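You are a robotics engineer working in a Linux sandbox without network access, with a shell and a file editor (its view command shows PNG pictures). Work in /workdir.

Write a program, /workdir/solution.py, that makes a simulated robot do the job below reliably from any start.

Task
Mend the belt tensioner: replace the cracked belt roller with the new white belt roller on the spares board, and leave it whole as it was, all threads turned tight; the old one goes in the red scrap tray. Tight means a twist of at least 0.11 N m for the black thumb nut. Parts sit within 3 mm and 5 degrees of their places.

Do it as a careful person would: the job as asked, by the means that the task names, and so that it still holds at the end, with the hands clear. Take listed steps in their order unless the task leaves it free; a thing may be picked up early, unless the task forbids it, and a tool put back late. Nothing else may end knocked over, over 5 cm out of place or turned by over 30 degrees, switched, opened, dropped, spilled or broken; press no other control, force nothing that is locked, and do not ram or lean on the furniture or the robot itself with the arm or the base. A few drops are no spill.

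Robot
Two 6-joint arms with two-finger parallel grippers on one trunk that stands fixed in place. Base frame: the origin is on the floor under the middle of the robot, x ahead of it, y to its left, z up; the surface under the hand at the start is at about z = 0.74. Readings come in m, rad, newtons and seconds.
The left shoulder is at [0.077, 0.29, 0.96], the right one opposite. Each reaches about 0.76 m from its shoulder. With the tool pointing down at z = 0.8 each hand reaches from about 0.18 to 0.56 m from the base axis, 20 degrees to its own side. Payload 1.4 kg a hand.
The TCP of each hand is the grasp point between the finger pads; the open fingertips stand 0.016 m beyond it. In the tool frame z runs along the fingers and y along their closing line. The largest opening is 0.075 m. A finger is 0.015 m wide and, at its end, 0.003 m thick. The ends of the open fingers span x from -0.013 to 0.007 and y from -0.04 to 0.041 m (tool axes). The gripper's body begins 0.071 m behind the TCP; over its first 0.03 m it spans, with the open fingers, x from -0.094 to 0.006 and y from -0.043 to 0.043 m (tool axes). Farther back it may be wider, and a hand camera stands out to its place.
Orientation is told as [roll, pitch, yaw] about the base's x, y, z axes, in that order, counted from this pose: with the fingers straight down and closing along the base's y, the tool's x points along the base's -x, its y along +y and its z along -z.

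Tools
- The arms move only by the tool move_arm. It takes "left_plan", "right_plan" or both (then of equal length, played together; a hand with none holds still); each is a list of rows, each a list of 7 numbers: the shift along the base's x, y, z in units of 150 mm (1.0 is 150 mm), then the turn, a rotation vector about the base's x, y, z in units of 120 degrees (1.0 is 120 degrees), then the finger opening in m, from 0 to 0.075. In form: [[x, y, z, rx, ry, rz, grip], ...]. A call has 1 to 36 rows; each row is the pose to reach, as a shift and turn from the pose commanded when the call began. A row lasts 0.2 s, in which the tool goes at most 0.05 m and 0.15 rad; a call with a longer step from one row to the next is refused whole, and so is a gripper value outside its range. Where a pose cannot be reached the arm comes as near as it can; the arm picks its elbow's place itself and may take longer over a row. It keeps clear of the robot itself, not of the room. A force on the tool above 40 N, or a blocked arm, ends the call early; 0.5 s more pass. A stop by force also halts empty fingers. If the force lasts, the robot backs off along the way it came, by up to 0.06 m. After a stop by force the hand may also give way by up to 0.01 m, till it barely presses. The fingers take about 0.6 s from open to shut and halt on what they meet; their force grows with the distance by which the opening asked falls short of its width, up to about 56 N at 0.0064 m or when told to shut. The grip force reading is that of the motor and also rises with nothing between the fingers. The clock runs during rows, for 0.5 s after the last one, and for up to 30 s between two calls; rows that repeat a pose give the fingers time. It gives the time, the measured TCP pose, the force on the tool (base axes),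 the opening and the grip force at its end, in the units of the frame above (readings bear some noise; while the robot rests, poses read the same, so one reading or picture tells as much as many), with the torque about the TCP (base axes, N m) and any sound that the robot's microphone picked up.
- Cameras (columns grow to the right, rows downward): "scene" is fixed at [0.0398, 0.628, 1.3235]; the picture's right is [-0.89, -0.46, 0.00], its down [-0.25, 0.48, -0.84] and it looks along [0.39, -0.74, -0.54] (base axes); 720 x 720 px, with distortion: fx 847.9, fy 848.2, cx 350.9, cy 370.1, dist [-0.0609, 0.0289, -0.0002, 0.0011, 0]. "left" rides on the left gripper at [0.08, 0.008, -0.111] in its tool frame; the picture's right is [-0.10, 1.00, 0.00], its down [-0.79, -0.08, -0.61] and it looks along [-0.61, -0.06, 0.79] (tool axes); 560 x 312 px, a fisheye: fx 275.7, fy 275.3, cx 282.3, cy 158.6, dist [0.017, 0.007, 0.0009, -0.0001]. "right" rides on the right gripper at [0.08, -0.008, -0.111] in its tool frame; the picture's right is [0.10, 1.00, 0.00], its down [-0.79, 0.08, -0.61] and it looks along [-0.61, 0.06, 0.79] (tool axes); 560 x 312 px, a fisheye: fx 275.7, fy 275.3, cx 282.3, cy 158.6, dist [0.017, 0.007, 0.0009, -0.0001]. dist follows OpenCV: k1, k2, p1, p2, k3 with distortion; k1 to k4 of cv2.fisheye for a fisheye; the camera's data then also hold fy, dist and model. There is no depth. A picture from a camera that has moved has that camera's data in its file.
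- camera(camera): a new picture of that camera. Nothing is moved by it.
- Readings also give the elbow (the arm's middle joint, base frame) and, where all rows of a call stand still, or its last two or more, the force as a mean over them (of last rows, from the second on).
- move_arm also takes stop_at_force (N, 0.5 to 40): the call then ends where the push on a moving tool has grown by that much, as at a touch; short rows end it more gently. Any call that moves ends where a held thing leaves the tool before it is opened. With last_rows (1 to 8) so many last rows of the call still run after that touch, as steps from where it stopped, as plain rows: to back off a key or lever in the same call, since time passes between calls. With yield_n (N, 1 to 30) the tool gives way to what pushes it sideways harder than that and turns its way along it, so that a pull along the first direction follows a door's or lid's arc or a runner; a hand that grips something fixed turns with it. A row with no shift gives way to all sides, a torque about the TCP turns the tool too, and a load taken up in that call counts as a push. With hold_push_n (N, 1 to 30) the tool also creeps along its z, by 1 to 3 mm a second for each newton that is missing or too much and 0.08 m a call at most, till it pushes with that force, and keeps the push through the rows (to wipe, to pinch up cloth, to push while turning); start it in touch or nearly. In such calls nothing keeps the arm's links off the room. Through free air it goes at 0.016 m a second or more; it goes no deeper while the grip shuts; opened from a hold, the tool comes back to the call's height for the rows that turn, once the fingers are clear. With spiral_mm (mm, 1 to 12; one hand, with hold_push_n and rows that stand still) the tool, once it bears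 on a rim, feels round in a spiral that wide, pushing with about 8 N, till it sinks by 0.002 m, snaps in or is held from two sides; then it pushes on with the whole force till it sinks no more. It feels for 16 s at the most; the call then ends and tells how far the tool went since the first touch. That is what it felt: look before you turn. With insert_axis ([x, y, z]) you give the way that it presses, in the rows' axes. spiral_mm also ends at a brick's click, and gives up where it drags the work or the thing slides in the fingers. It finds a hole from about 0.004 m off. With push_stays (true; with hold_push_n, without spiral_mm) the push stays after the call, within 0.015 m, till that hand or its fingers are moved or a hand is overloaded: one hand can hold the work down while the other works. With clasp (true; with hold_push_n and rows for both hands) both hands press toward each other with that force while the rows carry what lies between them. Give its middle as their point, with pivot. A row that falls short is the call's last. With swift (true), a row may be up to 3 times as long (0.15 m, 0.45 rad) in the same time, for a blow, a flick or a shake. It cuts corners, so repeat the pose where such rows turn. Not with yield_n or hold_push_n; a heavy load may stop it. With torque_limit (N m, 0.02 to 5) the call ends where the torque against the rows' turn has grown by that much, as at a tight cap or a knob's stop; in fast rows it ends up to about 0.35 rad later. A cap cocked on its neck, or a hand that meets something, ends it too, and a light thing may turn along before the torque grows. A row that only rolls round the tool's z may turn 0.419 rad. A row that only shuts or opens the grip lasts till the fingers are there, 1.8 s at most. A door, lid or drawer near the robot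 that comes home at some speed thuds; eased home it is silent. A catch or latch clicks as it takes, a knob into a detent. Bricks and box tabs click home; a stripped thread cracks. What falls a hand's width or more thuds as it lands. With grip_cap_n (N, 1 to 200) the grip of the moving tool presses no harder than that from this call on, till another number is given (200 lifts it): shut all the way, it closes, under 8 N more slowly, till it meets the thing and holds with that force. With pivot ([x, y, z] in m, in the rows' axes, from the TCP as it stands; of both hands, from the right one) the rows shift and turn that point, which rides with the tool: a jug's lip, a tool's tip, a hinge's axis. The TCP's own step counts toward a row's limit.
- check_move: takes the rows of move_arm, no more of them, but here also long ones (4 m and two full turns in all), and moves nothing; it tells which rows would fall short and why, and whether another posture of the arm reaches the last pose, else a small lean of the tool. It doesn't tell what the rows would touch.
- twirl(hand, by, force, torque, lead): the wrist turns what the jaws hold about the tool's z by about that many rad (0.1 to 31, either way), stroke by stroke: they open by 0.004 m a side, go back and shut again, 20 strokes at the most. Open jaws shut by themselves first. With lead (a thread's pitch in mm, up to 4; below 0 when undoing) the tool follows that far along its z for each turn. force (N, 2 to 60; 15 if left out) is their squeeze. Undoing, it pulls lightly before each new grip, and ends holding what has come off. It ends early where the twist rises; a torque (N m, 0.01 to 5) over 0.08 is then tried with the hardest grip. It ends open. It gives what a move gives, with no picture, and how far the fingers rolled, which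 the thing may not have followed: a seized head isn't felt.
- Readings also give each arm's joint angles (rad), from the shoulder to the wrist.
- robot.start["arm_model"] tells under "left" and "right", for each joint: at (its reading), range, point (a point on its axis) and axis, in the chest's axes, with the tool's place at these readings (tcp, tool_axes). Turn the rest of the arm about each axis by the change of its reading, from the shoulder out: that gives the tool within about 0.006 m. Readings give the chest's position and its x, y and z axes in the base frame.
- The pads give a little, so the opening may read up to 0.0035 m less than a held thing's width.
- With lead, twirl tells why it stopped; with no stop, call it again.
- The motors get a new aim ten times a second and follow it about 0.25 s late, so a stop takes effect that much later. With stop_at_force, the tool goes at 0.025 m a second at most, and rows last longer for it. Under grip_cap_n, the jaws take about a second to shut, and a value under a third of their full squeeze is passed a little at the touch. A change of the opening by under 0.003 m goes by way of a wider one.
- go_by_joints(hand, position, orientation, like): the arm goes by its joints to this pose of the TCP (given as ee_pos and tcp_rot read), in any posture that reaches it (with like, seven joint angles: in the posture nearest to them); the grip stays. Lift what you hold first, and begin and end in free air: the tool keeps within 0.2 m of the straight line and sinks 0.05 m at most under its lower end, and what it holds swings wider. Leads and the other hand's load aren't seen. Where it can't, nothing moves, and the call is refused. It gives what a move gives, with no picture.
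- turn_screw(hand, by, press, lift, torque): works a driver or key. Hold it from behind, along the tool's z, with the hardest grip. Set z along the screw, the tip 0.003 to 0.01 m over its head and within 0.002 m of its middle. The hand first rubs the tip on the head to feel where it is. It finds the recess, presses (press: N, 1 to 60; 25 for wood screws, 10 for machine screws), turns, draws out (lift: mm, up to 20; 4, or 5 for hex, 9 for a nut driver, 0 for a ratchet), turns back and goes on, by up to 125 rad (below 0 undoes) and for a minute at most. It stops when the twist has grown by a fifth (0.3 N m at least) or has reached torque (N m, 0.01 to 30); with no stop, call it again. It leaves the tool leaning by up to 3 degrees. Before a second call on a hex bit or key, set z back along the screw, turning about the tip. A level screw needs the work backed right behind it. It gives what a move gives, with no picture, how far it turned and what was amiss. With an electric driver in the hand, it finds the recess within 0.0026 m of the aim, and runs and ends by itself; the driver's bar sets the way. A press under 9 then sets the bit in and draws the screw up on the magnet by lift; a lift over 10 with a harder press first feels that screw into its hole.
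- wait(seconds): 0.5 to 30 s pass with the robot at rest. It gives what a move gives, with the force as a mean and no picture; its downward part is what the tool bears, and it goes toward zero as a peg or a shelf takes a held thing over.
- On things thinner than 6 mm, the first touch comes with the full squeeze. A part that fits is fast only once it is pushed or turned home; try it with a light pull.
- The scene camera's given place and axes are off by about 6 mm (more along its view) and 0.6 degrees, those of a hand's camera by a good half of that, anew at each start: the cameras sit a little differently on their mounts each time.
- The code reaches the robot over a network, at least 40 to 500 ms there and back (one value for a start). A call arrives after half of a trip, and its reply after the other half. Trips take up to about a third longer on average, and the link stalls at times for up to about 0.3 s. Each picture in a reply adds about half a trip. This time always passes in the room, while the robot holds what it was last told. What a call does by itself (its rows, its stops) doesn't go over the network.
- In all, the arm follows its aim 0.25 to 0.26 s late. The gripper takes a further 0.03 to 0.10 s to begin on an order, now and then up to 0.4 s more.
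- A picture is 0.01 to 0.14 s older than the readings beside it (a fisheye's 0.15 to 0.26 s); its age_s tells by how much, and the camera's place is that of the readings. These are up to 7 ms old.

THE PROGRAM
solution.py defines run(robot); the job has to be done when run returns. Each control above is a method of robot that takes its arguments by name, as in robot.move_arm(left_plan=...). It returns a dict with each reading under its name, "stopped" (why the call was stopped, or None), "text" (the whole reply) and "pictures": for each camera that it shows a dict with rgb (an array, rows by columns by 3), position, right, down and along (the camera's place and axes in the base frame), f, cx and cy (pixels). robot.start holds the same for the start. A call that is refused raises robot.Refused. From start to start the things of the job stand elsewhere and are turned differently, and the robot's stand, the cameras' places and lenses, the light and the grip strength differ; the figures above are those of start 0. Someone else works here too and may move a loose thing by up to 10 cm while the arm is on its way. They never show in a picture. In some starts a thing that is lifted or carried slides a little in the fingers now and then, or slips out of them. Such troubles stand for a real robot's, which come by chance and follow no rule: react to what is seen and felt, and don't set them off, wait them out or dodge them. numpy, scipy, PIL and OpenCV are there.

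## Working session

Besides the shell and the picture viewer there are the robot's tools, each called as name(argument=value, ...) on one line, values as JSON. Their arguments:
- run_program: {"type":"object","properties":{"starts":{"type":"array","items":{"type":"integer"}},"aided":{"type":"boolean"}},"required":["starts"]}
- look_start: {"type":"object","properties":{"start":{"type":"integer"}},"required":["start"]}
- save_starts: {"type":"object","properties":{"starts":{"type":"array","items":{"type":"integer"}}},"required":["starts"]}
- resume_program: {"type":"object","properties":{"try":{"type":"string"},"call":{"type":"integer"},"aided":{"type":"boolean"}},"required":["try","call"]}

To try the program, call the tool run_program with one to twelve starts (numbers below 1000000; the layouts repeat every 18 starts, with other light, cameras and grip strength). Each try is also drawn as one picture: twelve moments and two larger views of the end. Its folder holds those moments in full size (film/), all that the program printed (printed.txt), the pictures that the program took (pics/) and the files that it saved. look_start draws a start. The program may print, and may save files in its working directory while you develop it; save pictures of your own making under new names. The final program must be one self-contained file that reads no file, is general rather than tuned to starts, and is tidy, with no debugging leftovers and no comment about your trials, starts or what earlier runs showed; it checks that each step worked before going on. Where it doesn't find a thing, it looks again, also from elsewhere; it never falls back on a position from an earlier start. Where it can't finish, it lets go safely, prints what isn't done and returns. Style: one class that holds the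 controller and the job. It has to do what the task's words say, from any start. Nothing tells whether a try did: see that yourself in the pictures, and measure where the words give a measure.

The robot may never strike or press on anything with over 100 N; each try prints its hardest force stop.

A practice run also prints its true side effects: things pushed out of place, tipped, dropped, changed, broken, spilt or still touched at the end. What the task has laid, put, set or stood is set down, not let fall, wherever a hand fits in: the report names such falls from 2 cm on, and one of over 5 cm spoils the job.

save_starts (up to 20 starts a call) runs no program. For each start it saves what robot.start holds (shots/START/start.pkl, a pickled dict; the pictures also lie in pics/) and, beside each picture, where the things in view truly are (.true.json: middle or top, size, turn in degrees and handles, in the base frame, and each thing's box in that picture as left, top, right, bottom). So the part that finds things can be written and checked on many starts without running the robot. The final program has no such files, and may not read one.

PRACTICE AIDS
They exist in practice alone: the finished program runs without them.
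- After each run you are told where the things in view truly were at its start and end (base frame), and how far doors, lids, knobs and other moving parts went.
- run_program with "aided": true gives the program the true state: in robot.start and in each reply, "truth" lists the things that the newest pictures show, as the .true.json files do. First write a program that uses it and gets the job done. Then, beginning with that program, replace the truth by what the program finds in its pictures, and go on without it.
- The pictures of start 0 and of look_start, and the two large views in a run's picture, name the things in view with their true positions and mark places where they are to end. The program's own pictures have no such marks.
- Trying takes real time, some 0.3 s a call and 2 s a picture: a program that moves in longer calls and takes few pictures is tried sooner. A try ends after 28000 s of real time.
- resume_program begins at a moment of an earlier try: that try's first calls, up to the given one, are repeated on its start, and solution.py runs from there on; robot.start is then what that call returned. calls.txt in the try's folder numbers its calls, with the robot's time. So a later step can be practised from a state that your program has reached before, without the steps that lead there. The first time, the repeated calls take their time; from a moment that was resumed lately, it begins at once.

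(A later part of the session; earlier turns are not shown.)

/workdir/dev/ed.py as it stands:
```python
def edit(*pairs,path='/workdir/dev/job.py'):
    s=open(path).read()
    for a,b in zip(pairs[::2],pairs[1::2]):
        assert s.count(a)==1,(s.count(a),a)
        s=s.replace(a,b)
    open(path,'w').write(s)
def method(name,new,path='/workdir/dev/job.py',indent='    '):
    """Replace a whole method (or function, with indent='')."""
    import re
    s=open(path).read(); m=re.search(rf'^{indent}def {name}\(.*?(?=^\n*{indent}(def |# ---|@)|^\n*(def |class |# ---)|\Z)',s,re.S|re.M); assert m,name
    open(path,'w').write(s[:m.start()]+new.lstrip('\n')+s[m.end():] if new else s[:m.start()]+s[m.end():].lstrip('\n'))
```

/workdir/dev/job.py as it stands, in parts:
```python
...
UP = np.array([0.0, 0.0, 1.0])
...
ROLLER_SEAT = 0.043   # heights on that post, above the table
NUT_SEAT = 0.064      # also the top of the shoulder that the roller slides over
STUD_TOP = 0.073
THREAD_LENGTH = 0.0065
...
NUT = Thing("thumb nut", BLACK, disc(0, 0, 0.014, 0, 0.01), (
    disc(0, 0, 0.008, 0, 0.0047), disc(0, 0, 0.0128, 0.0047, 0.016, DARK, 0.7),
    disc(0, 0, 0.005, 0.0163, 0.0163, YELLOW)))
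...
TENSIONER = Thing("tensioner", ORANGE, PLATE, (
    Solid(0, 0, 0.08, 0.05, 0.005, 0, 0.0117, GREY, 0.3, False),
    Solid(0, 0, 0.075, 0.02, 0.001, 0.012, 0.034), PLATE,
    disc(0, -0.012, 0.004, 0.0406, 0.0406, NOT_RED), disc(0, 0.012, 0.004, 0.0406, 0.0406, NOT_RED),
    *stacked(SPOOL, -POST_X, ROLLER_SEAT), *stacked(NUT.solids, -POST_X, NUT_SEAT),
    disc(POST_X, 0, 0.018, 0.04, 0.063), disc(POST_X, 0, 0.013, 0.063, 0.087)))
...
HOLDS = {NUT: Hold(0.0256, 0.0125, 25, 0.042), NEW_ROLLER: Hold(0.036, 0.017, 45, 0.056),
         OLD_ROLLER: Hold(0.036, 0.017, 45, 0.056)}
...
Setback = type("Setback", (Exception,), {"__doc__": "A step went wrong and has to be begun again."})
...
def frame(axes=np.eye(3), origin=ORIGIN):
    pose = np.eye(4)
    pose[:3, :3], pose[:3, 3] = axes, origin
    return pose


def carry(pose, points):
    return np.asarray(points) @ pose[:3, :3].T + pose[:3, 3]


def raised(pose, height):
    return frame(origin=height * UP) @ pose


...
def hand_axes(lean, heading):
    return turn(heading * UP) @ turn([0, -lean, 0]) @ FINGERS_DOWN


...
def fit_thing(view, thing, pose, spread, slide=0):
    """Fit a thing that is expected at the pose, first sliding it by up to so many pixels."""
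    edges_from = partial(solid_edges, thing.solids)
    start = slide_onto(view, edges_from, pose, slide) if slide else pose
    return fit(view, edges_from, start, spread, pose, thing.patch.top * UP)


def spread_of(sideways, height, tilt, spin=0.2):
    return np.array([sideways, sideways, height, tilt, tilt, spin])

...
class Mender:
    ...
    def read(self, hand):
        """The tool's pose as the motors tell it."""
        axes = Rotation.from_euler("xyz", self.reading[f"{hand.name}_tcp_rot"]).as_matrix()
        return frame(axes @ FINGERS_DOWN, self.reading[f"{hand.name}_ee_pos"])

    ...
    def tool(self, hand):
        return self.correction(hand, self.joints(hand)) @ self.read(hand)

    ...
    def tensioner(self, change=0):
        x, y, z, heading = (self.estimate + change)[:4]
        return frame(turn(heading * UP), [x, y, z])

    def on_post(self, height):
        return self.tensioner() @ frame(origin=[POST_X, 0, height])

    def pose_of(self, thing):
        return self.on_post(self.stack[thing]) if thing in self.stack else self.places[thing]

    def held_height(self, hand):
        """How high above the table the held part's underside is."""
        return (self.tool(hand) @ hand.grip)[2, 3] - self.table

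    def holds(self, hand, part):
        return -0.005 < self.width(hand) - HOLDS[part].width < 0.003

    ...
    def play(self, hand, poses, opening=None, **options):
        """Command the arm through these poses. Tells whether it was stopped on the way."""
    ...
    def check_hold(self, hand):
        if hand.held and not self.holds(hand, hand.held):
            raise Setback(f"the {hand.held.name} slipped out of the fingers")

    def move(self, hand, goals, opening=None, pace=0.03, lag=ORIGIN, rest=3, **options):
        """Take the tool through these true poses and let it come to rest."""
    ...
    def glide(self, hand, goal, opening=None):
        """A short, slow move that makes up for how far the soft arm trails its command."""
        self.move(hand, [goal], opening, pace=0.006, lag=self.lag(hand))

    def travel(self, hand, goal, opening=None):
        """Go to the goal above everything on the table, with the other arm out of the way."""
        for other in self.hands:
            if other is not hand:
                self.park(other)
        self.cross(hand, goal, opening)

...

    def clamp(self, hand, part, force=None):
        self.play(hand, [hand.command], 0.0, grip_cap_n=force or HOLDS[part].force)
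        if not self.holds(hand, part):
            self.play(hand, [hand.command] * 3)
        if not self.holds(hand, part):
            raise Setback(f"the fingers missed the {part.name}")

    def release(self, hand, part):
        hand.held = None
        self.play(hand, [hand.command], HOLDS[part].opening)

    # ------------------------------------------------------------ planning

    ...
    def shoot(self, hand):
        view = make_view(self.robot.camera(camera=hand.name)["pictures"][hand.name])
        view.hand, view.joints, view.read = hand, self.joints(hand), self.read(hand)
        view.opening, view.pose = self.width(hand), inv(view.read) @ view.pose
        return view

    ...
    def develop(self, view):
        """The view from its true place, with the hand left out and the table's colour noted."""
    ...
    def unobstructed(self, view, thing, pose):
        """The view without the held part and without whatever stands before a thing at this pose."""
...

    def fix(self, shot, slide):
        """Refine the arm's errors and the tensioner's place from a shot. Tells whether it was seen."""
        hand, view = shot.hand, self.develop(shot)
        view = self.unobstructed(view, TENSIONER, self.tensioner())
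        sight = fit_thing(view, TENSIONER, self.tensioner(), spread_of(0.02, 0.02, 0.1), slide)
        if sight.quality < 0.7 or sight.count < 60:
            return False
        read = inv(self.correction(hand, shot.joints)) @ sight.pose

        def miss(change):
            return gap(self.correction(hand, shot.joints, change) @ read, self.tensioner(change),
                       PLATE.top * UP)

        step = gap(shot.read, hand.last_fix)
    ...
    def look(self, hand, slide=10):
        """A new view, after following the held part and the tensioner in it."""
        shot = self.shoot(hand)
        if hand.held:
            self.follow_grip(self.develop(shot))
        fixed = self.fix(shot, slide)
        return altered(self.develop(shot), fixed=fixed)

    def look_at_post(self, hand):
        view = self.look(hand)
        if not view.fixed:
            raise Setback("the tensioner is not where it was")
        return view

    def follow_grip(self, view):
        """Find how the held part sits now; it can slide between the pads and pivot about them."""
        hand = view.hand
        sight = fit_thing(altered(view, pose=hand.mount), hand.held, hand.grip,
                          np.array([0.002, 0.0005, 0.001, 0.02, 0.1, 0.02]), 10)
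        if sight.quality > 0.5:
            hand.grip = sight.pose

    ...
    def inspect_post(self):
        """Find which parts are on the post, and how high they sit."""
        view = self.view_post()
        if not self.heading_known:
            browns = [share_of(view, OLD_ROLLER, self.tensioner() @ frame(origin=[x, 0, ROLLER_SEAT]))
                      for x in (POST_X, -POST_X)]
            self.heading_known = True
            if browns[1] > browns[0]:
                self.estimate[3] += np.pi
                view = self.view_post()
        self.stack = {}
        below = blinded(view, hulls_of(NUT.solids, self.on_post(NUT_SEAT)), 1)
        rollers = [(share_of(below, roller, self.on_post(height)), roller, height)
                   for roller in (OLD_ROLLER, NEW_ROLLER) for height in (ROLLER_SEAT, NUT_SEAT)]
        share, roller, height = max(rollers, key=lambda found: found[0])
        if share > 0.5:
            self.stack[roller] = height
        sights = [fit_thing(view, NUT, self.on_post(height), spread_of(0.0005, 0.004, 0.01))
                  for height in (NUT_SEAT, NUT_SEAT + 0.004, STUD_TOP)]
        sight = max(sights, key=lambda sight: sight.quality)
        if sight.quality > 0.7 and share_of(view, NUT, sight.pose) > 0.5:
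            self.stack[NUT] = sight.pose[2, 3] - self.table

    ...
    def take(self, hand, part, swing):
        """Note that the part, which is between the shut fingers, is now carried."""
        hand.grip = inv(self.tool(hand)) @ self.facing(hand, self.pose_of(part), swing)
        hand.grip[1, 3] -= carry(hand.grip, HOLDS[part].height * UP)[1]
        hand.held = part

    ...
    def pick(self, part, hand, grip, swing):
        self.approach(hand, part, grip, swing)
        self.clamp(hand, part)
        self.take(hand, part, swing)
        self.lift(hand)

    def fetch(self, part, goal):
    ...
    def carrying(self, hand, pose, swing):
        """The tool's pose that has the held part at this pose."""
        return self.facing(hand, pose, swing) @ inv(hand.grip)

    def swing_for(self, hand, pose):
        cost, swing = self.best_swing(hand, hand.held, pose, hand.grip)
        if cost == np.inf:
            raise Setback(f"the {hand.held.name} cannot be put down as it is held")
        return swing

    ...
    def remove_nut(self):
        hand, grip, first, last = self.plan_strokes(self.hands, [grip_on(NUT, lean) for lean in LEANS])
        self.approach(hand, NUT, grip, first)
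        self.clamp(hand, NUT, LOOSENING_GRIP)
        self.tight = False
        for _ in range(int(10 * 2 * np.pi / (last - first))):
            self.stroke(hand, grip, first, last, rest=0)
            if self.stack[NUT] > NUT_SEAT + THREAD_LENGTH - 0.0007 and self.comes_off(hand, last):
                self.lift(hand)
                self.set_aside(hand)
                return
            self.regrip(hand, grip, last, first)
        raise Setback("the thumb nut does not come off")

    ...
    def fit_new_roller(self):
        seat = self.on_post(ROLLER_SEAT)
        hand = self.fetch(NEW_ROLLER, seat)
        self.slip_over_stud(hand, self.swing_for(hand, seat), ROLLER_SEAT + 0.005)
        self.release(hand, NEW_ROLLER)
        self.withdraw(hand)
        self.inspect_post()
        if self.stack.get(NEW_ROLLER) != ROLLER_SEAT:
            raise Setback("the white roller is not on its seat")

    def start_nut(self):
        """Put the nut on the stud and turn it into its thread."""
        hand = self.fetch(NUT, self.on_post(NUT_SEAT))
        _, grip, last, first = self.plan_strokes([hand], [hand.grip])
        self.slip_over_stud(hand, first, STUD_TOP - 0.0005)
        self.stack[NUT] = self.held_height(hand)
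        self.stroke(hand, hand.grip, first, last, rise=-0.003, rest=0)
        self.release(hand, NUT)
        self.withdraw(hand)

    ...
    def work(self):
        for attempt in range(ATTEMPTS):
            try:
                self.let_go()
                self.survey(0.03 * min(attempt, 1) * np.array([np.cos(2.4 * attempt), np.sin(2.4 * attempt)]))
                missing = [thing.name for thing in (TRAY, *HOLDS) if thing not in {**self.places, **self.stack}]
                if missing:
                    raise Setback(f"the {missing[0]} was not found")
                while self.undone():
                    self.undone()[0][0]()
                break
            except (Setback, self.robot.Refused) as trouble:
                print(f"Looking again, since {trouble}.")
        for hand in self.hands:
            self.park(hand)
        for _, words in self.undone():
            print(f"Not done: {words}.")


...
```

```bash
cd /workdir; grep -n -E "comes_off" runs/015_start4/log.txt | head; awk '/remove_nut/{f=1} f' runs/015_start4/log.txt | grep -E "plan_strokes|locate" | cut -c1-150 | head -40;  awk '/comes_off/{f=1} f' runs/015_start4/log.txt | cut -c1-200 | head -50
```

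```text
151: 120    324  > comes_off left 1.047
155: 124    329  < comes_off False
162: 129    343  > comes_off left 1.047
166: 133    348  < comes_off False
  25     57  > plan_strokes [left right] [<[ 0.1  0.  19.5] 5> <[ 1.2  0.  19.3] 10> <[ 2.2  0.  19.1] 15> <[ 3.3  0.  18.7] 20> <[ 4.3  0.  18.3] 25>
  25     57  < plan_strokes [left <[ 5.3  0.  17.8] 30> -1.047 1.047]
  27     69   locate thumb nut q 1.00/48 z 63.1 err [-0.2  0.1 -0.9] true rel post [ 0.2 -0.1 64. ] tilt 0/0
  29     72   locate thumb nut q 0.96/48 z 63.7 err [-0.2  0.1 -0.3] true rel post [ 0.2 -0.1 64. ] tilt 0/0
  31     74   locate thumb nut q 0.98/48 z 63.9 err [-0.2  0.1 -0.1] true rel post [ 0.2 -0.1 64. ] tilt 0/0
  33     77   locate thumb nut q 0.92/48 z 63.9 err [-0.2  0.1 -0.1] true rel post [ 0.2 -0.1 64. ] tilt 0/0
  38     90  locate thumb nut q 0.91/48 z 64.3 err [-0.2  0.1  0.3] true rel post [ 0.2 -0.1 64. ] tilt 0/0
  43    104  locate thumb nut q 0.94/48 z 64.5 err [-0.2  0.1 -0.5] true rel post [ 0.2 -0.1 65. ] tilt 0/0
  48    119  locate thumb nut q 0.92/48 z 64.9 err [-0.2  0.1 -0.1] true rel post [ 0.2 -0.1 65. ] tilt 0/0
  53    133  locate thumb nut q 0.92/48 z 65.2 err [-0.2  0.1  0.2] true rel post [ 0.2 -0.1 65. ] tilt 0/0
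  58    148  locate thumb nut q 0.92/48 z 65.6 err [ 0.8  0.1 -0.4] true rel post [-0.8 -0.1 66. ] tilt 0/0
  63    162  locate thumb nut q 0.92/48 z 65.9 err [ 0.8  0.1 -0.1] true rel post [-0.8 -0.1 66. ] tilt 0/0
  68    176  locate thumb nut q 0.92/48 z 66.3 err [0.8 0.1 0.3] true rel post [-0.8 -0.1 66. ] tilt 0/0
  73    190  locate thumb nut q 0.92/48 z 66.6 err [ 0.8  0.1 -0.4] true rel post [-0.8 -0.1 67. ] tilt 0/0
  78    203  locate thumb nut q 0.92/48 z 66.9 err [ 0.8  0.1 -0.1] true rel post [-0.8 -0.1 67. ] tilt 0/0
  83    218  locate thumb nut q 0.94/48 z 67.2 err [-0.2  0.1  0.2] true rel post [ 0.2 -0.1 67. ] tilt 0/0
  88    232  locate thumb nut q 0.92/48 z 67.7 err [-0.2  0.1 -0.3] true rel post [ 0.2 -0.1 68. ] tilt 0/0
  93    246  locate thumb nut q 0.96/48 z 67.7 err [-0.2  0.1 -0.3] true rel post [ 0.2 -0.1 68. ] tilt 0/0
  98    261  locate thumb nut q 0.94/48 z 68.2 err [-0.2  0.1  0.2] true rel post [ 0.2 -0.1 68. ] tilt 0/0
 103    274  locate thumb nut q 0.94/48 z 68.7 err [-0.2  0.1 -0.3] true rel post [ 0.2 -0.1 69. ] tilt 0/0
 108    289  locate thumb nut q 0.94/48 z 68.7 err [-0.2  0.1 -0.3] true rel post [ 0.2 -0.1 69. ] tilt 0/0
 113    302  locate thumb nut q 0.94/48 z 69.1 err [-0.2  0.1  0.1] true rel post [ 0.2 -0.1 69. ] tilt 0/0
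 118    317  locate thumb nut q 0.94/48 z 69.6 err [-0.2  0.1  0.6] true rel post [ 0.2 -0.1 69. ] tilt 0/0
 127    336  locate thumb nut q 0.94/48 z 70.0 err [-0.2  0.1 -0. ] true rel post [ 0.2 -0.1 70. ] tilt 0/0
 136    354  locate thumb nut q 0.14/48 z 71.9 err [-40.2   5.1  59.9] true rel post [40.2 -5.1 12. ] tilt 0/180
 120    324  > comes_off left 1.047
 121    326   . l 4  at [-1.4 -0.6 85.1] lag [1.5 0.5 0.3] F [5.4, -4.7, 2.2] Tz 0.07 w 24.6 22.3 
 122    327   . l 4  at [-1.7 -1.  85.5] lag [ 1.2 -0.3  2.2] F [2.9, -3.9, -1.2] Tz 0.09 w 24.6 22.3 
 124    329   . l 1  at [-1.9 -0.6 84.5] lag [ 1.9  0.5 -2.1] F [-7.3, 4.6, 2.0] Tz -0.08 w 24.6 22.1 
 124    329  < comes_off False
 125    331  . l 1  at [-2.1 -1.6 85.1] lag [ 2.1  1.5 -2.7] F [-0.8, 1.4, 0.2] Tz -0.04 w 41.6 0.1 
 126    336  . l 22  at [ 1.3  1.4 82.8] lag [-1.2 -1.3 -0.4] F [3.6, -2.6, 1.1] Tz 0.08 w 41.6 0.0 
 127    336  fix True q 0.95/146 tool [-0.3  0.2 -0.1  0.  -0.   0. ] base [ 0. -0. -0. -0.]
 127    336  locate thumb nut q 0.94/48 z 70.0 err [-0.2  0.1 -0. ] true rel post [ 0.2 -0.1 70. ] tilt 0/0
 128    338  . l 1 {'grip_cap_n': 25} at [-0.6  1.5 82.4] lag [ 0.3 -1.2 -0.1] F [-10.6, 4.4, -0.4] Tz 0.03 w 24.5 23.1 
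 129    343  . l 19  at [-2.8 -2.3 83.4] lag [ 2.8  2.2 -0.7] F [-8.7, 6.8, -0.1] Tz -0.05 w 24.5 23.1 
 129    343  > comes_off left 1.047
 130    344   . l 4  at [-1.4  0.2 85.5] lag [ 1.3 -0.3  0.1] F [-6.4, 4.4, -1.7] Tz 0.09 w 24.5 22.6 
 131    346   . l 4  at [-0.1 -3.9 89.2] lag [-1.4  1.2 -2.7] F [-10.4, 8.0, -0.8] Tz 0.02 w 24.5 22.9 
 133    348   . l 1  at [ 0.  -0.1 85.6] lag [ 0.   0.1 -2.8] F [6.4, -5.6, 4.9] Tz -0.08 w 24.5 22.4 
 133    348  < comes_off False
 134    349  . l 1  at [-0.8  0.6 84.6] lag [ 0.8 -0.6 -1.8] F [0.1, -0.1, 1.9] Tz -0.03 w 41.8 0.1 
 135    354  . l 22  at [ 2.   1.3 84.9] lag [-2.  -1.3 -2.1] F [-11.8, 5.2, -0.3] Tz 0.06 w 41.8 0.1 
 136    354  fix True q 0.88/143 tool [-0.  -0.2  0.1  0.   0.  -0. ] base [ 0.  0. -0.  0.]
 136    354  locate thumb nut q 0.14/48 z 71.9 err [-40.2   5.1  59.9] true rel post [40.2 -5.1 12. ] tilt 0/180
 136    354  !!! Setback the thumb nut is not where it was
 136    354 > let_go
 137    356  . l 1  at [ 2.   0.8 84.7] lag [-2.  -1.  -1.8] F [-11.2, 5.5, 1.6] Tz 0.08 w 56.5 0.1 
 138    358  . l 7  at [  3.    1.  116.1] lag [-1.  -0.2  3.6] F [-1.0, 0.8, -3.4] Tz 0.0 w 56.5 0.1 
 138    358 >>> survey [-0.  0.]
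 139    363  . l 19  at [-265.8  158.   242. ] lag [-1.   1.1  1. ] F [3.7, -2.0, 1.4] Tz -0.06 w 74.8 0.1 
 141    366  . l 9  at [-237.7   47.9  233.4] lag [ 0.8  1.  -0.4] F [-5.3, 4.5, -3.3] Tz -0.05 w 74.8 0.1 
 143    370  . l 14  at [-236.   298.6  242.5] lag [-0.8  0.4  0.5] F [4.1, -0.1, 0.7] Tz 0.05 w 74.8 0.1 
 145    373  . l 11  at [-147.7  159.8  204. ] lag [ 1.3 -1.2 -1. ] F [-4.9, 2.2, -0.9] Tz -0.08 w 74.8 0.0 
 147    377  . l 13  at [-207.5   76.7  203.6] lag [ 0.1  1.5 -0.6] F [-5.2, 5.3, -2.0] Tz 0.08 w 74.8 0.1 
 149    382  . l 16  at [-236.4  339.6  253.4] lag [ 1.7 -0.7 -0.4] F [-3.6, 0.8, -2.8] Tz -0.06 w 74.8 0.1 
 150    385  . r 12  at [-268.3 -202.3  242.6] lag [1.4 1.  0.4] F [-1.6, -2.1, -1.3] Tz 0.08 w 75.1 0.0 
 152    388  . r 9  at [-236.5  -91.6  234.2] lag [-0.4  0.6 -1.2] F [-5.2, -4.1, -2.6] Tz 0.03 w 75.1 0.1 
 154    392  . r 14  at [-235.5 -341.4  242.9] lag [-1.3  0.2  0.1] F [3.4, -0.3, 0.5] Tz -0.03 w 75.1 0.2 
 156    395  . r 11  at [-147.7 -199.4  202.7] lag [ 1.3 -1.4  0.4] F [2.5, -1.3, 1.5] Tz 0.06 w 75.1 0.0 
 158    399  . r 13  at [-208.4 -118.5  202.5] lag [ 0.9 -1.8  0.5] F [-2.0, -1.3, -0.4] Tz -0.07 w 75.1 0.0 
 159    399  fix True q 1.00/162 tool [-0.3  0.  -0.2 -0.1  0.   0. ] base [0.3 2.  0.1 0.1]
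 159    399  fix True q 0.99/125 tool [-0.1  0.4 -0.7  0.  -0.1  0. ] base [ 0.4 -0.1  0.1 -0. ]
 159    399  fix False q 0.00/0 tool [0. 0. 0. 0. 0. 0.] base [0. 0. 0. 0.]
 159    399  fix True q 0.98/131 tool [ 1.   0.7  0.8 -0.  -0.1 -0. ] base [ 0.5 -1.3 -0.  -0.1]
 159    399  fix True q 0.98/170 tool [-0.   0.1 -0.1 -0.  -0.1  0. ] base [0.1 0.1 0.1 0. ]
 159    399  fix False q 0.00/0 tool [0. 0. 0. 0. 0. 0.] base [0. 0. 0. 0.]
 159    399  fix True q 1.00/116 tool [-0.1 -0.3 -0.1 -0.2  0.1 -0.1] base [ 0.2 -2.6 -0.3 -0.2]
 159    399  fix False q 0.00/0 tool [0. 0. 0. 0. 0. 0.] base [0. 0. 0. 0.]
 159    399  fix False q 0.74/24 tool [0. 0. 0. 0. 0. 0.] base [0. 0. 0. 0.]
 159    399  fix False q 1.00/18 tool [0. 0. 0. 0. 0. 0.] base [0. 0. 0. 0.]
 159    399  > inspect_post
 160    409   . r 16  at [-233.8 -379.6  252. ] lag [-1.   1.7  1. ] F [-3.9, 0.3, -1.6] Tz 0.02 w 75.1 0.1 
 161    414   . l 20  at [ -4.3  -0.7 123.2] lag [ 4.3  0.7 -0.7] F [-7.7, 5.1, 0.7] Tz 0.0 w 74.8 0.0 
 162    414   fix True q 0.99/110 tool [ 0.7 -1.  -0.6 -0.1  0.2  0.2] base [0.3 0.8 0.1 0.1]
```

```bash
cd /workdir; for s in 0 8 15; do echo "=== $s"; grep -E "!!!|>>>|END|< comes|< tighten" runs/015_start$s/log.txt | cut -c1-100 | tr -s ' ' | tr '\n' ';'; echo; done; awk '/> slip_over_stud/{f=1} /inspect_post|screw_nut_down/{f=0} f' runs/015_start0/log.txt | grep -v -E " fix | grip q" | cut -c1-230
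```

```text
=== 0
 0 0 >>> survey [0. 0.]; 26 48 >>> remove_nut; 124 300 < comes_off True; 136 319 >>> scrap_old_roller; 158 356 >>> fit_new_roller; 187 418 >>> start_nut; 214 474 >>> screw_nut_down; 307 710 < tighten True; 310 717 END real 825 cpu 39;
=== 8
 0 0 >>> survey [0. 0.]; 25 53 >>> remove_nut; 118 294 < comes_off True; 130 314 >>> scrap_old_roller; 151 348 >>> fit_new_roller; 181 418 >>> start_nut; 206 457 >>> screw_nut_down; 299 694 < tighten True; 302 702 END real 788 cpu 39;
=== 15
 0 0 >>> survey [0. 0.]; 28 67 >>> remove_nut; 121 325 < comes_off True; 133 347 >>> scrap_old_roller; 155 390 >>> fit_new_roller; 183 452 >>> start_nut; 208 495 >>> screw_nut_down; 306 760 < tighten True; 309 768 END real 833 cpu 40;
 170    378  > slip_over_stud right 0.524 0.048
 171    381   . r 11  at [  1.3   0.8 124.4] lag [-1.4 -0.3  1. ] F [5.8, 4.6, -0.2] Tz -0.06 w 34.7 42.5 
 172    381   held white roller est rel post [ -1.9   1.1 106.6] err [-1.5 -0.7 -0.4] true rel post [ -0.3   1.9 107. ] tilt 1/1
 173    383   . r 6  at [ -0.    1.2 113.4] lag [-1.6 -0.9 -2.1] F [-0.8, 0.1, 3.6] Tz -0.08 w 34.7 42.2 
 174    383   held white roller est rel post [-0.8  1.7 97.3] err [-0.5 -1.1  0.3] true rel post [-0.3  2.9 97. ] tilt 0/0
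 175    385   . r 6  at [ -0.6   1.4 101. ] lag [-1.3 -1.7 -2.7] F [-0.7, 0.1, 2.9] Tz -0.1 w 34.7 42.5 
 176    385   held white roller est rel post [-0.6  0.2 84.1] err [-1.3 -0.4  0.1] true rel post [ 0.7  0.9 84. ] tilt 1/0
 177    387   . r 5  at [ 1.1  0.7 93.5] lag [-2.6 -1.7 -2.7] F [0.1, 1.4, 1.5] Tz -0.1 w 34.7 42.6 
 178    387   held white roller est rel post [ 0.7 -0.3 76. ] err [-1.  -1.1  1. ] true rel post [ 1.7  0.9 75. ] tilt 0/1
 179    390   . r 12 {'hold_push_n': 3} at [-0.4  0.1 78.9] lag [-1.4 -1.1 11.9] F [-0.8, -0.8, 2.6] Tz -0.06 w 34.7 42.4 
 180    391   . r 6 {'stop_at_force': 0.5} at [-0.1 -0.2 79.1] lag [0. 0. 0.] F [-6.3, -3.5, -0.1] Tz 0.01 w 34.7 42.3 stopped in row 3 (right hand): the force on the tool changed by as muc
 181    412   . r 3 {'hold_push_n': 3, 'spiral_mm': 5} at [-3.1  3.3 61.2] lag [ 3.5 -3.8 17.6] F [5.3, -0.9, 6.0] Tz 0.05 w 34.9 42.1  the right tool went since the first touch: [-0.0008, 0.0005, 0.0]
 182    412   . r 6 {'stop_at_force': 0.5} at [-2.3  2.3 61.4] lag [0. 0. 0.] F [0.0, -3.1, 1.3] Tz 0.02 w 34.9 42.7 stopped in row 1 (right hand): the force on the tool changed by as muc
 183    412   held white roller est rel post [-0.4 -0.3 43.6] err [-1.4  0.2  0.5] true rel post [ 0.7 -0.1 43. ] tilt 3/2
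 184    414  . r 1  at [-0.9  1.5 60.7] lag [ 0.4 -0.4  0.1] F [0.5, -1.0, 1.6] Tz 0.05 w 55.8 0.1 
 185    416  . r 7  at [-1.1  3.2 92. ] lag [-0.  -1.8  3.8] F [-2.0, -0.7, -3.7] Tz 0.03 w 55.8 0.0 
 198    434  > slip_over_stud right 1.222 0.072
 199    438   . r 13  at [ -0.7  -0.1 120.5] lag [ 0.1  0.8 -0.4] F [-3.2, -2.9, -0.8] Tz -0.08 w 24.2 21.5 
 200    438   held thumb nut est rel post [  1.6  -2.9 106.9] err [-1.  -0.9 -0.1] true rel post [  2.7  -2.1 107. ] tilt 1/1
 201    440   . r 6  at [ -2.5   4.  106.8] lag [ 1.6 -1.4 -1.7] F [-0.6, -0.5, 2.6] Tz 0.05 w 24.2 21.7 
 202    440   held thumb nut est rel post [-2.4  2.4 94.4] err [-1.1 -0.4  0.4] true rel post [-1.3  2.9 94. ] tilt 1/1
 203    442   . r 5  at [-0.7 -0.3 94.6] lag [ 1.2  0.5 -0.5] F [2.0, 2.3, 1.4] Tz -0.05 w 24.2 21.0 
 204    442   held thumb nut est rel post [-1.  -1.4 81.8] err [-0.7 -1.3  0.8] true rel post [-0.3 -0.1 81. ] tilt 0/1
 205    444   . r 4  at [-1.8  0.8 89.4] lag [ 2.   1.3 -0.8] F [-4.6, -3.0, 0.4] Tz -0.01 w 24.2 21.1 
 206    444   held thumb nut est rel post [-1.  -0.1 76.6] err [-1.7 -0.1 -0.4] true rel post [ 0.7 -0.1 77. ] tilt 1/1
 207    445   . r 4 {'hold_push_n': 3} at [-1.1  1.8 85.9] lag [1.6 0.6 2.7] F [-1.2, 0.5, 2.5] Tz -0.03 w 24.2 21.5 
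 208    446   . r 6 {'stop_at_force': 0.5} at [-1.6  1.5 86. ] lag [0. 0. 0.] F [0.4, -0.2, 0.4] Tz 0.01 w 24.2 21.6 stopped in row 3 (right hand): the force on the tool changed by as muc
 209    464   . r 3 {'hold_push_n': 3, 'spiral_mm': 5} at [-3.4  3.4 80.4] lag [ 2.4 -2.4  5.2] F [9.0, 2.0, 4.1] Tz -0.03 w 24.2 21.8  the right tool went since the first touch: [-0.0004, -0.0001, -0.0023]
 210    466   . r 6 {'stop_at_force': 0.5} at [-2.1  2.4 80.7] lag [0. 0. 0.] F [1.8, 0.1, 0.4] Tz -0.02 w 24.2 21.7 stopped in row 3 (right hand): the force on the tool changed by as muc
 211    466   held thumb nut est rel post [-0.8  2.1 68. ] err [-1.7  2.1 -2. ] true rel post [ 0.7 -0.1 70. ] tilt 2/0
 212    471  . r 21  at [-1.   0.4 79.1] lag [ 0.7 -0.4 -2.3] F [5.3, 2.0, 7.5] Tz 0.13 w 24.2 21.8 
 213    472  . r 1  at [-0.6  1.1 78.1] lag [ 0.4 -1.1 -1.3] F [-3.4, -2.9, 2.1] Tz 0.08 w 42.2 0.0 
 214    474  . r 7  at [ -2.8   2.3 110. ] lag [ 1.9 -1.3  3.2] F [0.7, -0.1, -3.6] Tz 0.04 w 42.2 0.1 
```

```bash
cd /workdir; for s in 8 15; do awk '/> slip_over_stud/{f=1} /inspect_post|screw_nut_down/{f=0} f' runs/015_start$s/log.txt | grep -v -E " fix | grip q|stop_at_force" | tr -s ' ' | sed 's/est rel post/est/; s/true rel post/true/; s/stopped in row//' | cut -c1-190 | grep -v -E "\. [lr] [0-9]+ at"; done;  awk '/screw_nut_down/{f=1} f' runs/015_start0/log.txt | grep -E "torque_limit|locate" | tr -s ' ' | cut -c1-150 | tail -8; awk '/> tighten/{f=1} f' runs/015_start0/log.txt | tr -s ' ' | cut -c1-130
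```

```text
 163 368 > slip_over_stud right 0.524 0.048
 165 373 held white roller est [ -0.8 -0.8 109.6] err [ 0.4 -1.4 -0.4] true [ -1.3 0.6 110. ] tilt 1/1
 167 375 held white roller est [-1.5 -1.9 93.2] err [ 0.7 -2.4 0.2] true [-2.3 0.6 93. ] tilt 1/1
 169 377 held white roller est [ 0.6 0.3 84.4] err [-0.2 -1.3 0.4] true [ 0.7 1.6 84. ] tilt 1/0
 171 379 held white roller est [ 0.5 -0.1 76.1] err [ 0.7 -1.7 1. ] true [-0.3 1.6 75. ] tilt 1/0
 172 383 . r 12 {'hold_push_n': 3} at [-0.8 -0.3 76.9] lag [-0.2 1.7 13. ] F [-2.5, -1.8, 2.6] Tz -0.04 w 34.7 50.1 
 174 404 . r 3 {'hold_push_n': 3, 'spiral_mm': 5} at [-3.9 1.7 59.7] lag [ 3.3 -2.2 17.3] F [-0.2, -7.2, 5.3] Tz 0.07 w 34.7 50.1 the right tool went since the first touch: [-0.0006, 0.0, 0.
 176 406 held white roller est [ 0.1 -0.1 43.8] err [ 0. -0.4 0.8] true [-0.3 0.6 43. ] tilt 3/2
 192 434 > slip_over_stud left 1.222 0.072
 194 439 held thumb nut est [ -0.3 1.9 105.5] err [ 0.1 0.3 -0.5] true [ -0.3 1.6 106. ] tilt 1/1
 196 441 held thumb nut est [ 1.3 -0.6 96.1] err [-0.4 -0.2 -0.9] true [ 1.7 -0.4 97. ] tilt 1/0
 198 444 held thumb nut est [ 0.3 0.4 83.2] err [-0.4 -0.2 -0.8] true [ 0.7 0.6 84. ] tilt 0/0
 200 446 held thumb nut est [ 0.7 -0.3 76.5] err [ 0.9 0.1 -0.5] true [-0.3 -0.4 77. ] tilt 0/0
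 201 447 . l 4 {'hold_push_n': 3} at [ 0.6 -1.2 84.8] lag [-1.2 0.2 4.4] F [0.2, 1.9, 2.5] Tz -0.07 w 24.6 25.3 
 203 448 held thumb nut est [ 0.8 -0.4 71.6] err [ 1.1 0.1 -0.4] true [-0.3 -0.4 72. ] tilt 1/0
 167 412 > slip_over_stud right 0.524 0.048
 169 417 held white roller est [ 2.2 -4.3 104.6] err [-0.2 -1.7 1.6] true [ 2.4 -2.6 103. ] tilt 1/0
 171 420 held white roller est [ 1.5 1.5 97.4] err [ 0.1 -1. 0.4] true [ 1.4 2.4 97. ] tilt 0/1
 173 422 held white roller est [-0.2 0.7 83. ] err [ 0.3 -1.7 1. ] true [-0.6 2.4 82. ] tilt 0/1
 175 424 held white roller est [-0.3 0.8 75.9] err [ 0.3 -1.6 0.9] true [-0.6 2.4 75. ] tilt 0/1
 176 428 . r 12 {'hold_push_n': 3} at [ 0. 1.8 76.7] lag [-2.4 1.2 9.7] F [-2.6, -2.3, 3.8] Tz -0.01 w 34.9 49.8 
 178 445 . r 3 {'hold_push_n': 3, 'spiral_mm': 5} at [ 0.7 -1.3 58.3] lag [0. 0. 0.] F [-1.0, -0.4, 1.5] Tz 0.01 w 34.9 50.6  3 (right hand): it sank and bears again, or is held fro the righ
 179 445 held white roller est [ 0.4 -1.6 46.2] err [-0. -2.3 1.2] true [ 0.4 0.4 45. ] tilt 2/3
 194 471 > slip_over_stud right 1.222 0.072
 196 475 held thumb nut est [ -0.7 1. 109. ] err [-0.2 -0.4 -0. ] true [ -0.6 1.4 109. ] tilt 1/0
 198 478 held thumb nut est [-1.6 -0.7 93.3] err [-0. 1. -0.7] true [-1.6 -1.6 94. ] tilt 1/0
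 200 480 held thumb nut est [ 0.5 -0.9 82. ] err [-0.9 0.7 -1. ] true [ 1.4 -1.6 83. ] tilt 0/0
 202 482 held thumb nut est [ 0.2 -0.1 75.5] err [-1.2 1.4 -1.5] true [ 1.4 -1.6 77. ] tilt 0/0
 203 485 . r 4 {'hold_push_n': 3} at [ 0.1 -0.1 84.3] lag [1.1 1.1 2.9] F [-0.4, -1.6, 2.6] Tz -0.06 w 24.5 24.2 
 205 486 held thumb nut est [ 0.7 -0.4 71.9] err [-0.7 1.2 -1.1] true [ 1.4 -1.6 73. ] tilt 0/0
 284 658 . r 21 {'torque_limit': 0.15} at [ 0.6 -1.1 75.8] lag [-0.9 0.8 0.6] F [7.5, 0.9, 0.0] Tz 0.08 w 24.7 21.3 
 287 664 locate thumb nut q 1.00/48 z 64.2 err [-0.3 0.1 -0.8] true rel post [ 0.3 -0.1 65. ] tilt 0/0
 289 672 . r 21 {'torque_limit': 0.15} at [ 0.5 -1. 75.6] lag [-0.8 0.8 0.7] F [5.9, 1.8, 0.4] Tz 0.08 w 24.6 22.1 
 292 678 locate thumb nut q 1.00/48 z 64.1 err [-0.3 0.1 -0.9] true rel post [ 0.3 -0.1 65. ] tilt 0/0
 294 685 . r 21 {'torque_limit': 0.15} at [-0.9 -1.4 75.1] lag [0.6 1.1 1.1] F [6.9, 0.6, -0.5] Tz 0.11 w 24.5 21.9 
 297 692 locate thumb nut q 0.98/48 z 63.5 err [ 1. 0.1 -0.5] true rel post [-1. -0.1 64. ] tilt 0/0
 299 699 . r 21 {'torque_limit': 0.15} at [ 0.2 -1.3 74.9] lag [0. 0. 0.] F [2.4, -0.3, 0.3] Tz -0.21 w 24.9 21.7 stopped in row 18 (right hand): the 
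 302 704 locate thumb nut q 0.96/48 z 63.3 err [-0. 0.1 -0.7] true rel post [ 0. -0.1 64. ] tilt 0/0
 303 706 > tighten right <[ 0.1 0. 19.5] 5> 1.222 -1.047
 304 707 . r 1 at [-0.1 -1.1 74.4] lag [-0.3 0.7 1.1] F [-5.0, -5.9, 0.6] Tz 0.26 w 24.2 21.7 
 305 708 . r 1 at [-0.2 -0.9 74.7] lag [-0.1 0.5 1.6] F [-6.8, -6.4, 1.2] Tz 0.31 w 24.2 20.8 
 306 709 . r 1 at [-0.5 -1.6 74.7] lag [-0. 1.2 1.6] F [-7.7, -5.5, -0.3] Tz 0.47 w 24.2 21.2 
 307 710 . r 1 at [-1.2 -1.3 74.5] lag [0.7 0.9 1.8] F [-5.2, -6.1, -0.4] Tz 0.47 w 24.4 22.3 
 307 710 < tighten True
 308 710 . r 1 at [-1.9 -0.7 74.9] lag [1.5 0.5 1.5] F [-0.4, 1.2, -1.9] Tz 0.07 w 41.3 0.0 
 309 712 . r 7 at [ -2.9 -0.9 107.3] lag [ 0.7 -0.1 2.5] F [0.4, 0.4, -3.5] Tz -0.08 w 41.3 0.1 
 310 717 . r 19 at [ -92.7 -282.2 251.2] lag [ 0.4 -1.4 1.6] F [-1.0, 0.4, -3.3] Tz 0.05 w 41.3 0.1 
 310 717 END real 825 cpu 39
```

```bash
cd /workdir/dev; python3 - <<'E'
from ed import *
method('clamp','''
    def clamp(self, hand, part, force=None):
        """Shut the fingers on the part, which centres it between them, and note how it sits."""
        seen, middle = inv(self.tool(hand)) @ self.pose_of(part), HOLDS[part].height * UP
        axes = hand_axes(np.arctan2(-seen[0, 2], -seen[2, 2]), 0).T
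        hand.grip = frame(axes, carry(seen, middle) * [1, 0, 1] - axes @ middle)
        self.play(hand, [hand.command], 0.0, grip_cap_n=force or HOLDS[part].force)
        if not self.holds(hand, part):
            self.play(hand, [hand.command] * 3)
        if not self.holds(hand, part):
            raise Setback(f"the fingers missed the {part.name}")
''')
method('take','')
method('lift','''
    def lift(self, hand, part):
        """Draw the part in the fingers straight up, clear of whatever it stood on."""
        hand.held, axis = part, (self.tool(hand) @ hand.grip)[:3, 2]
        rise = STUD_TOP + 0.012 - self.held_height(hand) if part in self.stack else 0.02
        self.stack.pop(part, None)
        self.places.pop(part, None)
        self.glide(hand, frame(origin=rise * axis) @ self.tool(hand))
        self.look(hand)
''')
method('comes_off','''
    def comes_off(self, hand):
        """Pull lightly at the nut and see whether it rises above its thread."""
        command, goal, hand.held = hand.command, raised(self.tool(hand), 0.003), NUT
        for _ in range(2):
            self.glide(hand, goal)
        view = self.develop(self.shoot(hand))
        self.follow_grip(view)
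        base = self.sight_tensioner(view, 10)
        nut = inv(base.pose if base.quality > 0.6 else self.tensioner()) @ view.tool @ hand.grip
        if nut[2, 3] > NUT_SEAT + THREAD_LENGTH + 0.0012:
            return True
        hand.held = None
        self.play(hand, [command])
        return False
''')
method('press','''
    def press(self, hand, rows, force=3, **options):
        """Let the held part sink with a light push, or with options feel for its hole."""
        if not self.play(hand, [hand.command] * rows, insert_axis=[0, 0, -1], hold_push_n=force, **options):
            # The push leaves the command deeper than told; a stop sets it to the reading.
            self.play(hand, [raised(hand.command, 0.001 * k) for k in range(1, 7)], stop_at_force=0.5)
            hand.command = self.read(hand)
        self.check_hold(hand)
''')
method('slip_over_stud','''
    def slip_over_stud(self, hand, swing, rim):
        """Lower the held part over the stud until its hole has passed the rim at this height."""
        def over_stud(height):
            return self.carrying(hand, self.on_post(STUD_TOP + height), swing)

        self.travel(hand, over_stud(0.035))
        for width in (3, 4, 5, 6):
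            for height in (0.02, 0.01, 0.003):
                self.look_at_post(hand)
                self.glide(hand, over_stud(height))
            self.look_at_post(hand)
            for rows, options in ((10, {}), (3, {"spiral_mm": width})):
                self.press(hand, rows, 4, **options)
                self.look_at_post(hand)
                if self.held_height(hand) < rim - 0.0017:
                    return
            self.move(hand, [raised(self.tool(hand), STUD_TOP + 0.035 - self.held_height(hand))], pace=0.006)
        raise Setback(f"the {hand.held.name} does not go onto the post")
''')
edit('''        self.take(hand, part, swing)
        self.lift(hand)
''','''        self.lift(hand, part)
''','''THREAD_LENGTH - 0.0007 and self.comes_off(hand, last):
                self.lift(hand)''','''THREAD_LENGTH - 0.0012 and self.comes_off(hand):
                self.lift(hand, NUT)''',
'''        view = self.unobstructed(view, TENSIONER, self.tensioner())
        sight = fit_thing(view, TENSIONER, self.tensioner(), spread_of(0.02, 0.02, 0.1), slide)
''','''        sight = self.sight_tensioner(view, slide)
''','''    def fix(self, shot, slide):''','''    def sight_tensioner(self, view, slide):
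        view = self.unobstructed(view, TENSIONER, self.tensioner())
        return fit_thing(view, TENSIONER, self.tensioner(), spread_of(0.02, 0.02, 0.1), slide)

    def fix(self, shot, slide):''',
'''self.swing_for(hand, seat), ROLLER_SEAT + 0.005)
''','''self.swing_for(hand, seat), NUT_SEAT)
        for force in (6, 8, 10):
            if self.held_height(hand) > ROLLER_SEAT + 0.004:
                self.press(hand, 12, force)
''','STUD_TOP - 0.0005)','STUD_TOP)',
'''                print(f"Looking again, since {trouble}.")''','''                print(f"Looking again, since {trouble}.")''')
E
cat > /workdir/dev/sm.sh <<'E'
#!/bin/bash
# one line a start: steps, setbacks
for d in /workdir/runs/$1_start*; do echo -n "${d##*_}: "; grep -E "!!!|>>>|END|Trace|spiral_mm|< comes_off False|< tighten False" $d/log.txt | sed -E "s/^ *([0-9]+) +[0-9]+ +/\1 /; s/>>> //; s/\. [lr] 3 .*spiral_mm': ([0-9]).*(it sank|xxx).*/SP\1+/; s/\. [lr] 3 .*spiral_mm': ([0-9]).*/SP\1-/; s/< comes_off False/pull/; s/survey .*/survey/; s/Setback //; s/_[a-z_]+//; s/END real ([0-9]+).*/END \1/" | tr '\n' ';'; echo; done
E
chmod +x /workdir/dev/sm.sh; /workdir/dev/sm.sh 015
```

```text
start0: 0 survey;26 remove;136 scrap;158 fit;181 SP5-;187 start;209 SP5-;214 screw;310 END 825;
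start15: 0 survey;28 remove;133 scrap;155 fit;178 SP5+;183 start;208 screw;309 END 833;
start4: 0 survey;25 remove;124 pull;133 pull;136 !!! the thumb nut is not where it was;138 survey;162 survey;187 END 572;
start8: 0 survey;25 remove;130 scrap;151 fit;174 SP5-;181 start;206 screw;302 END 788;
```

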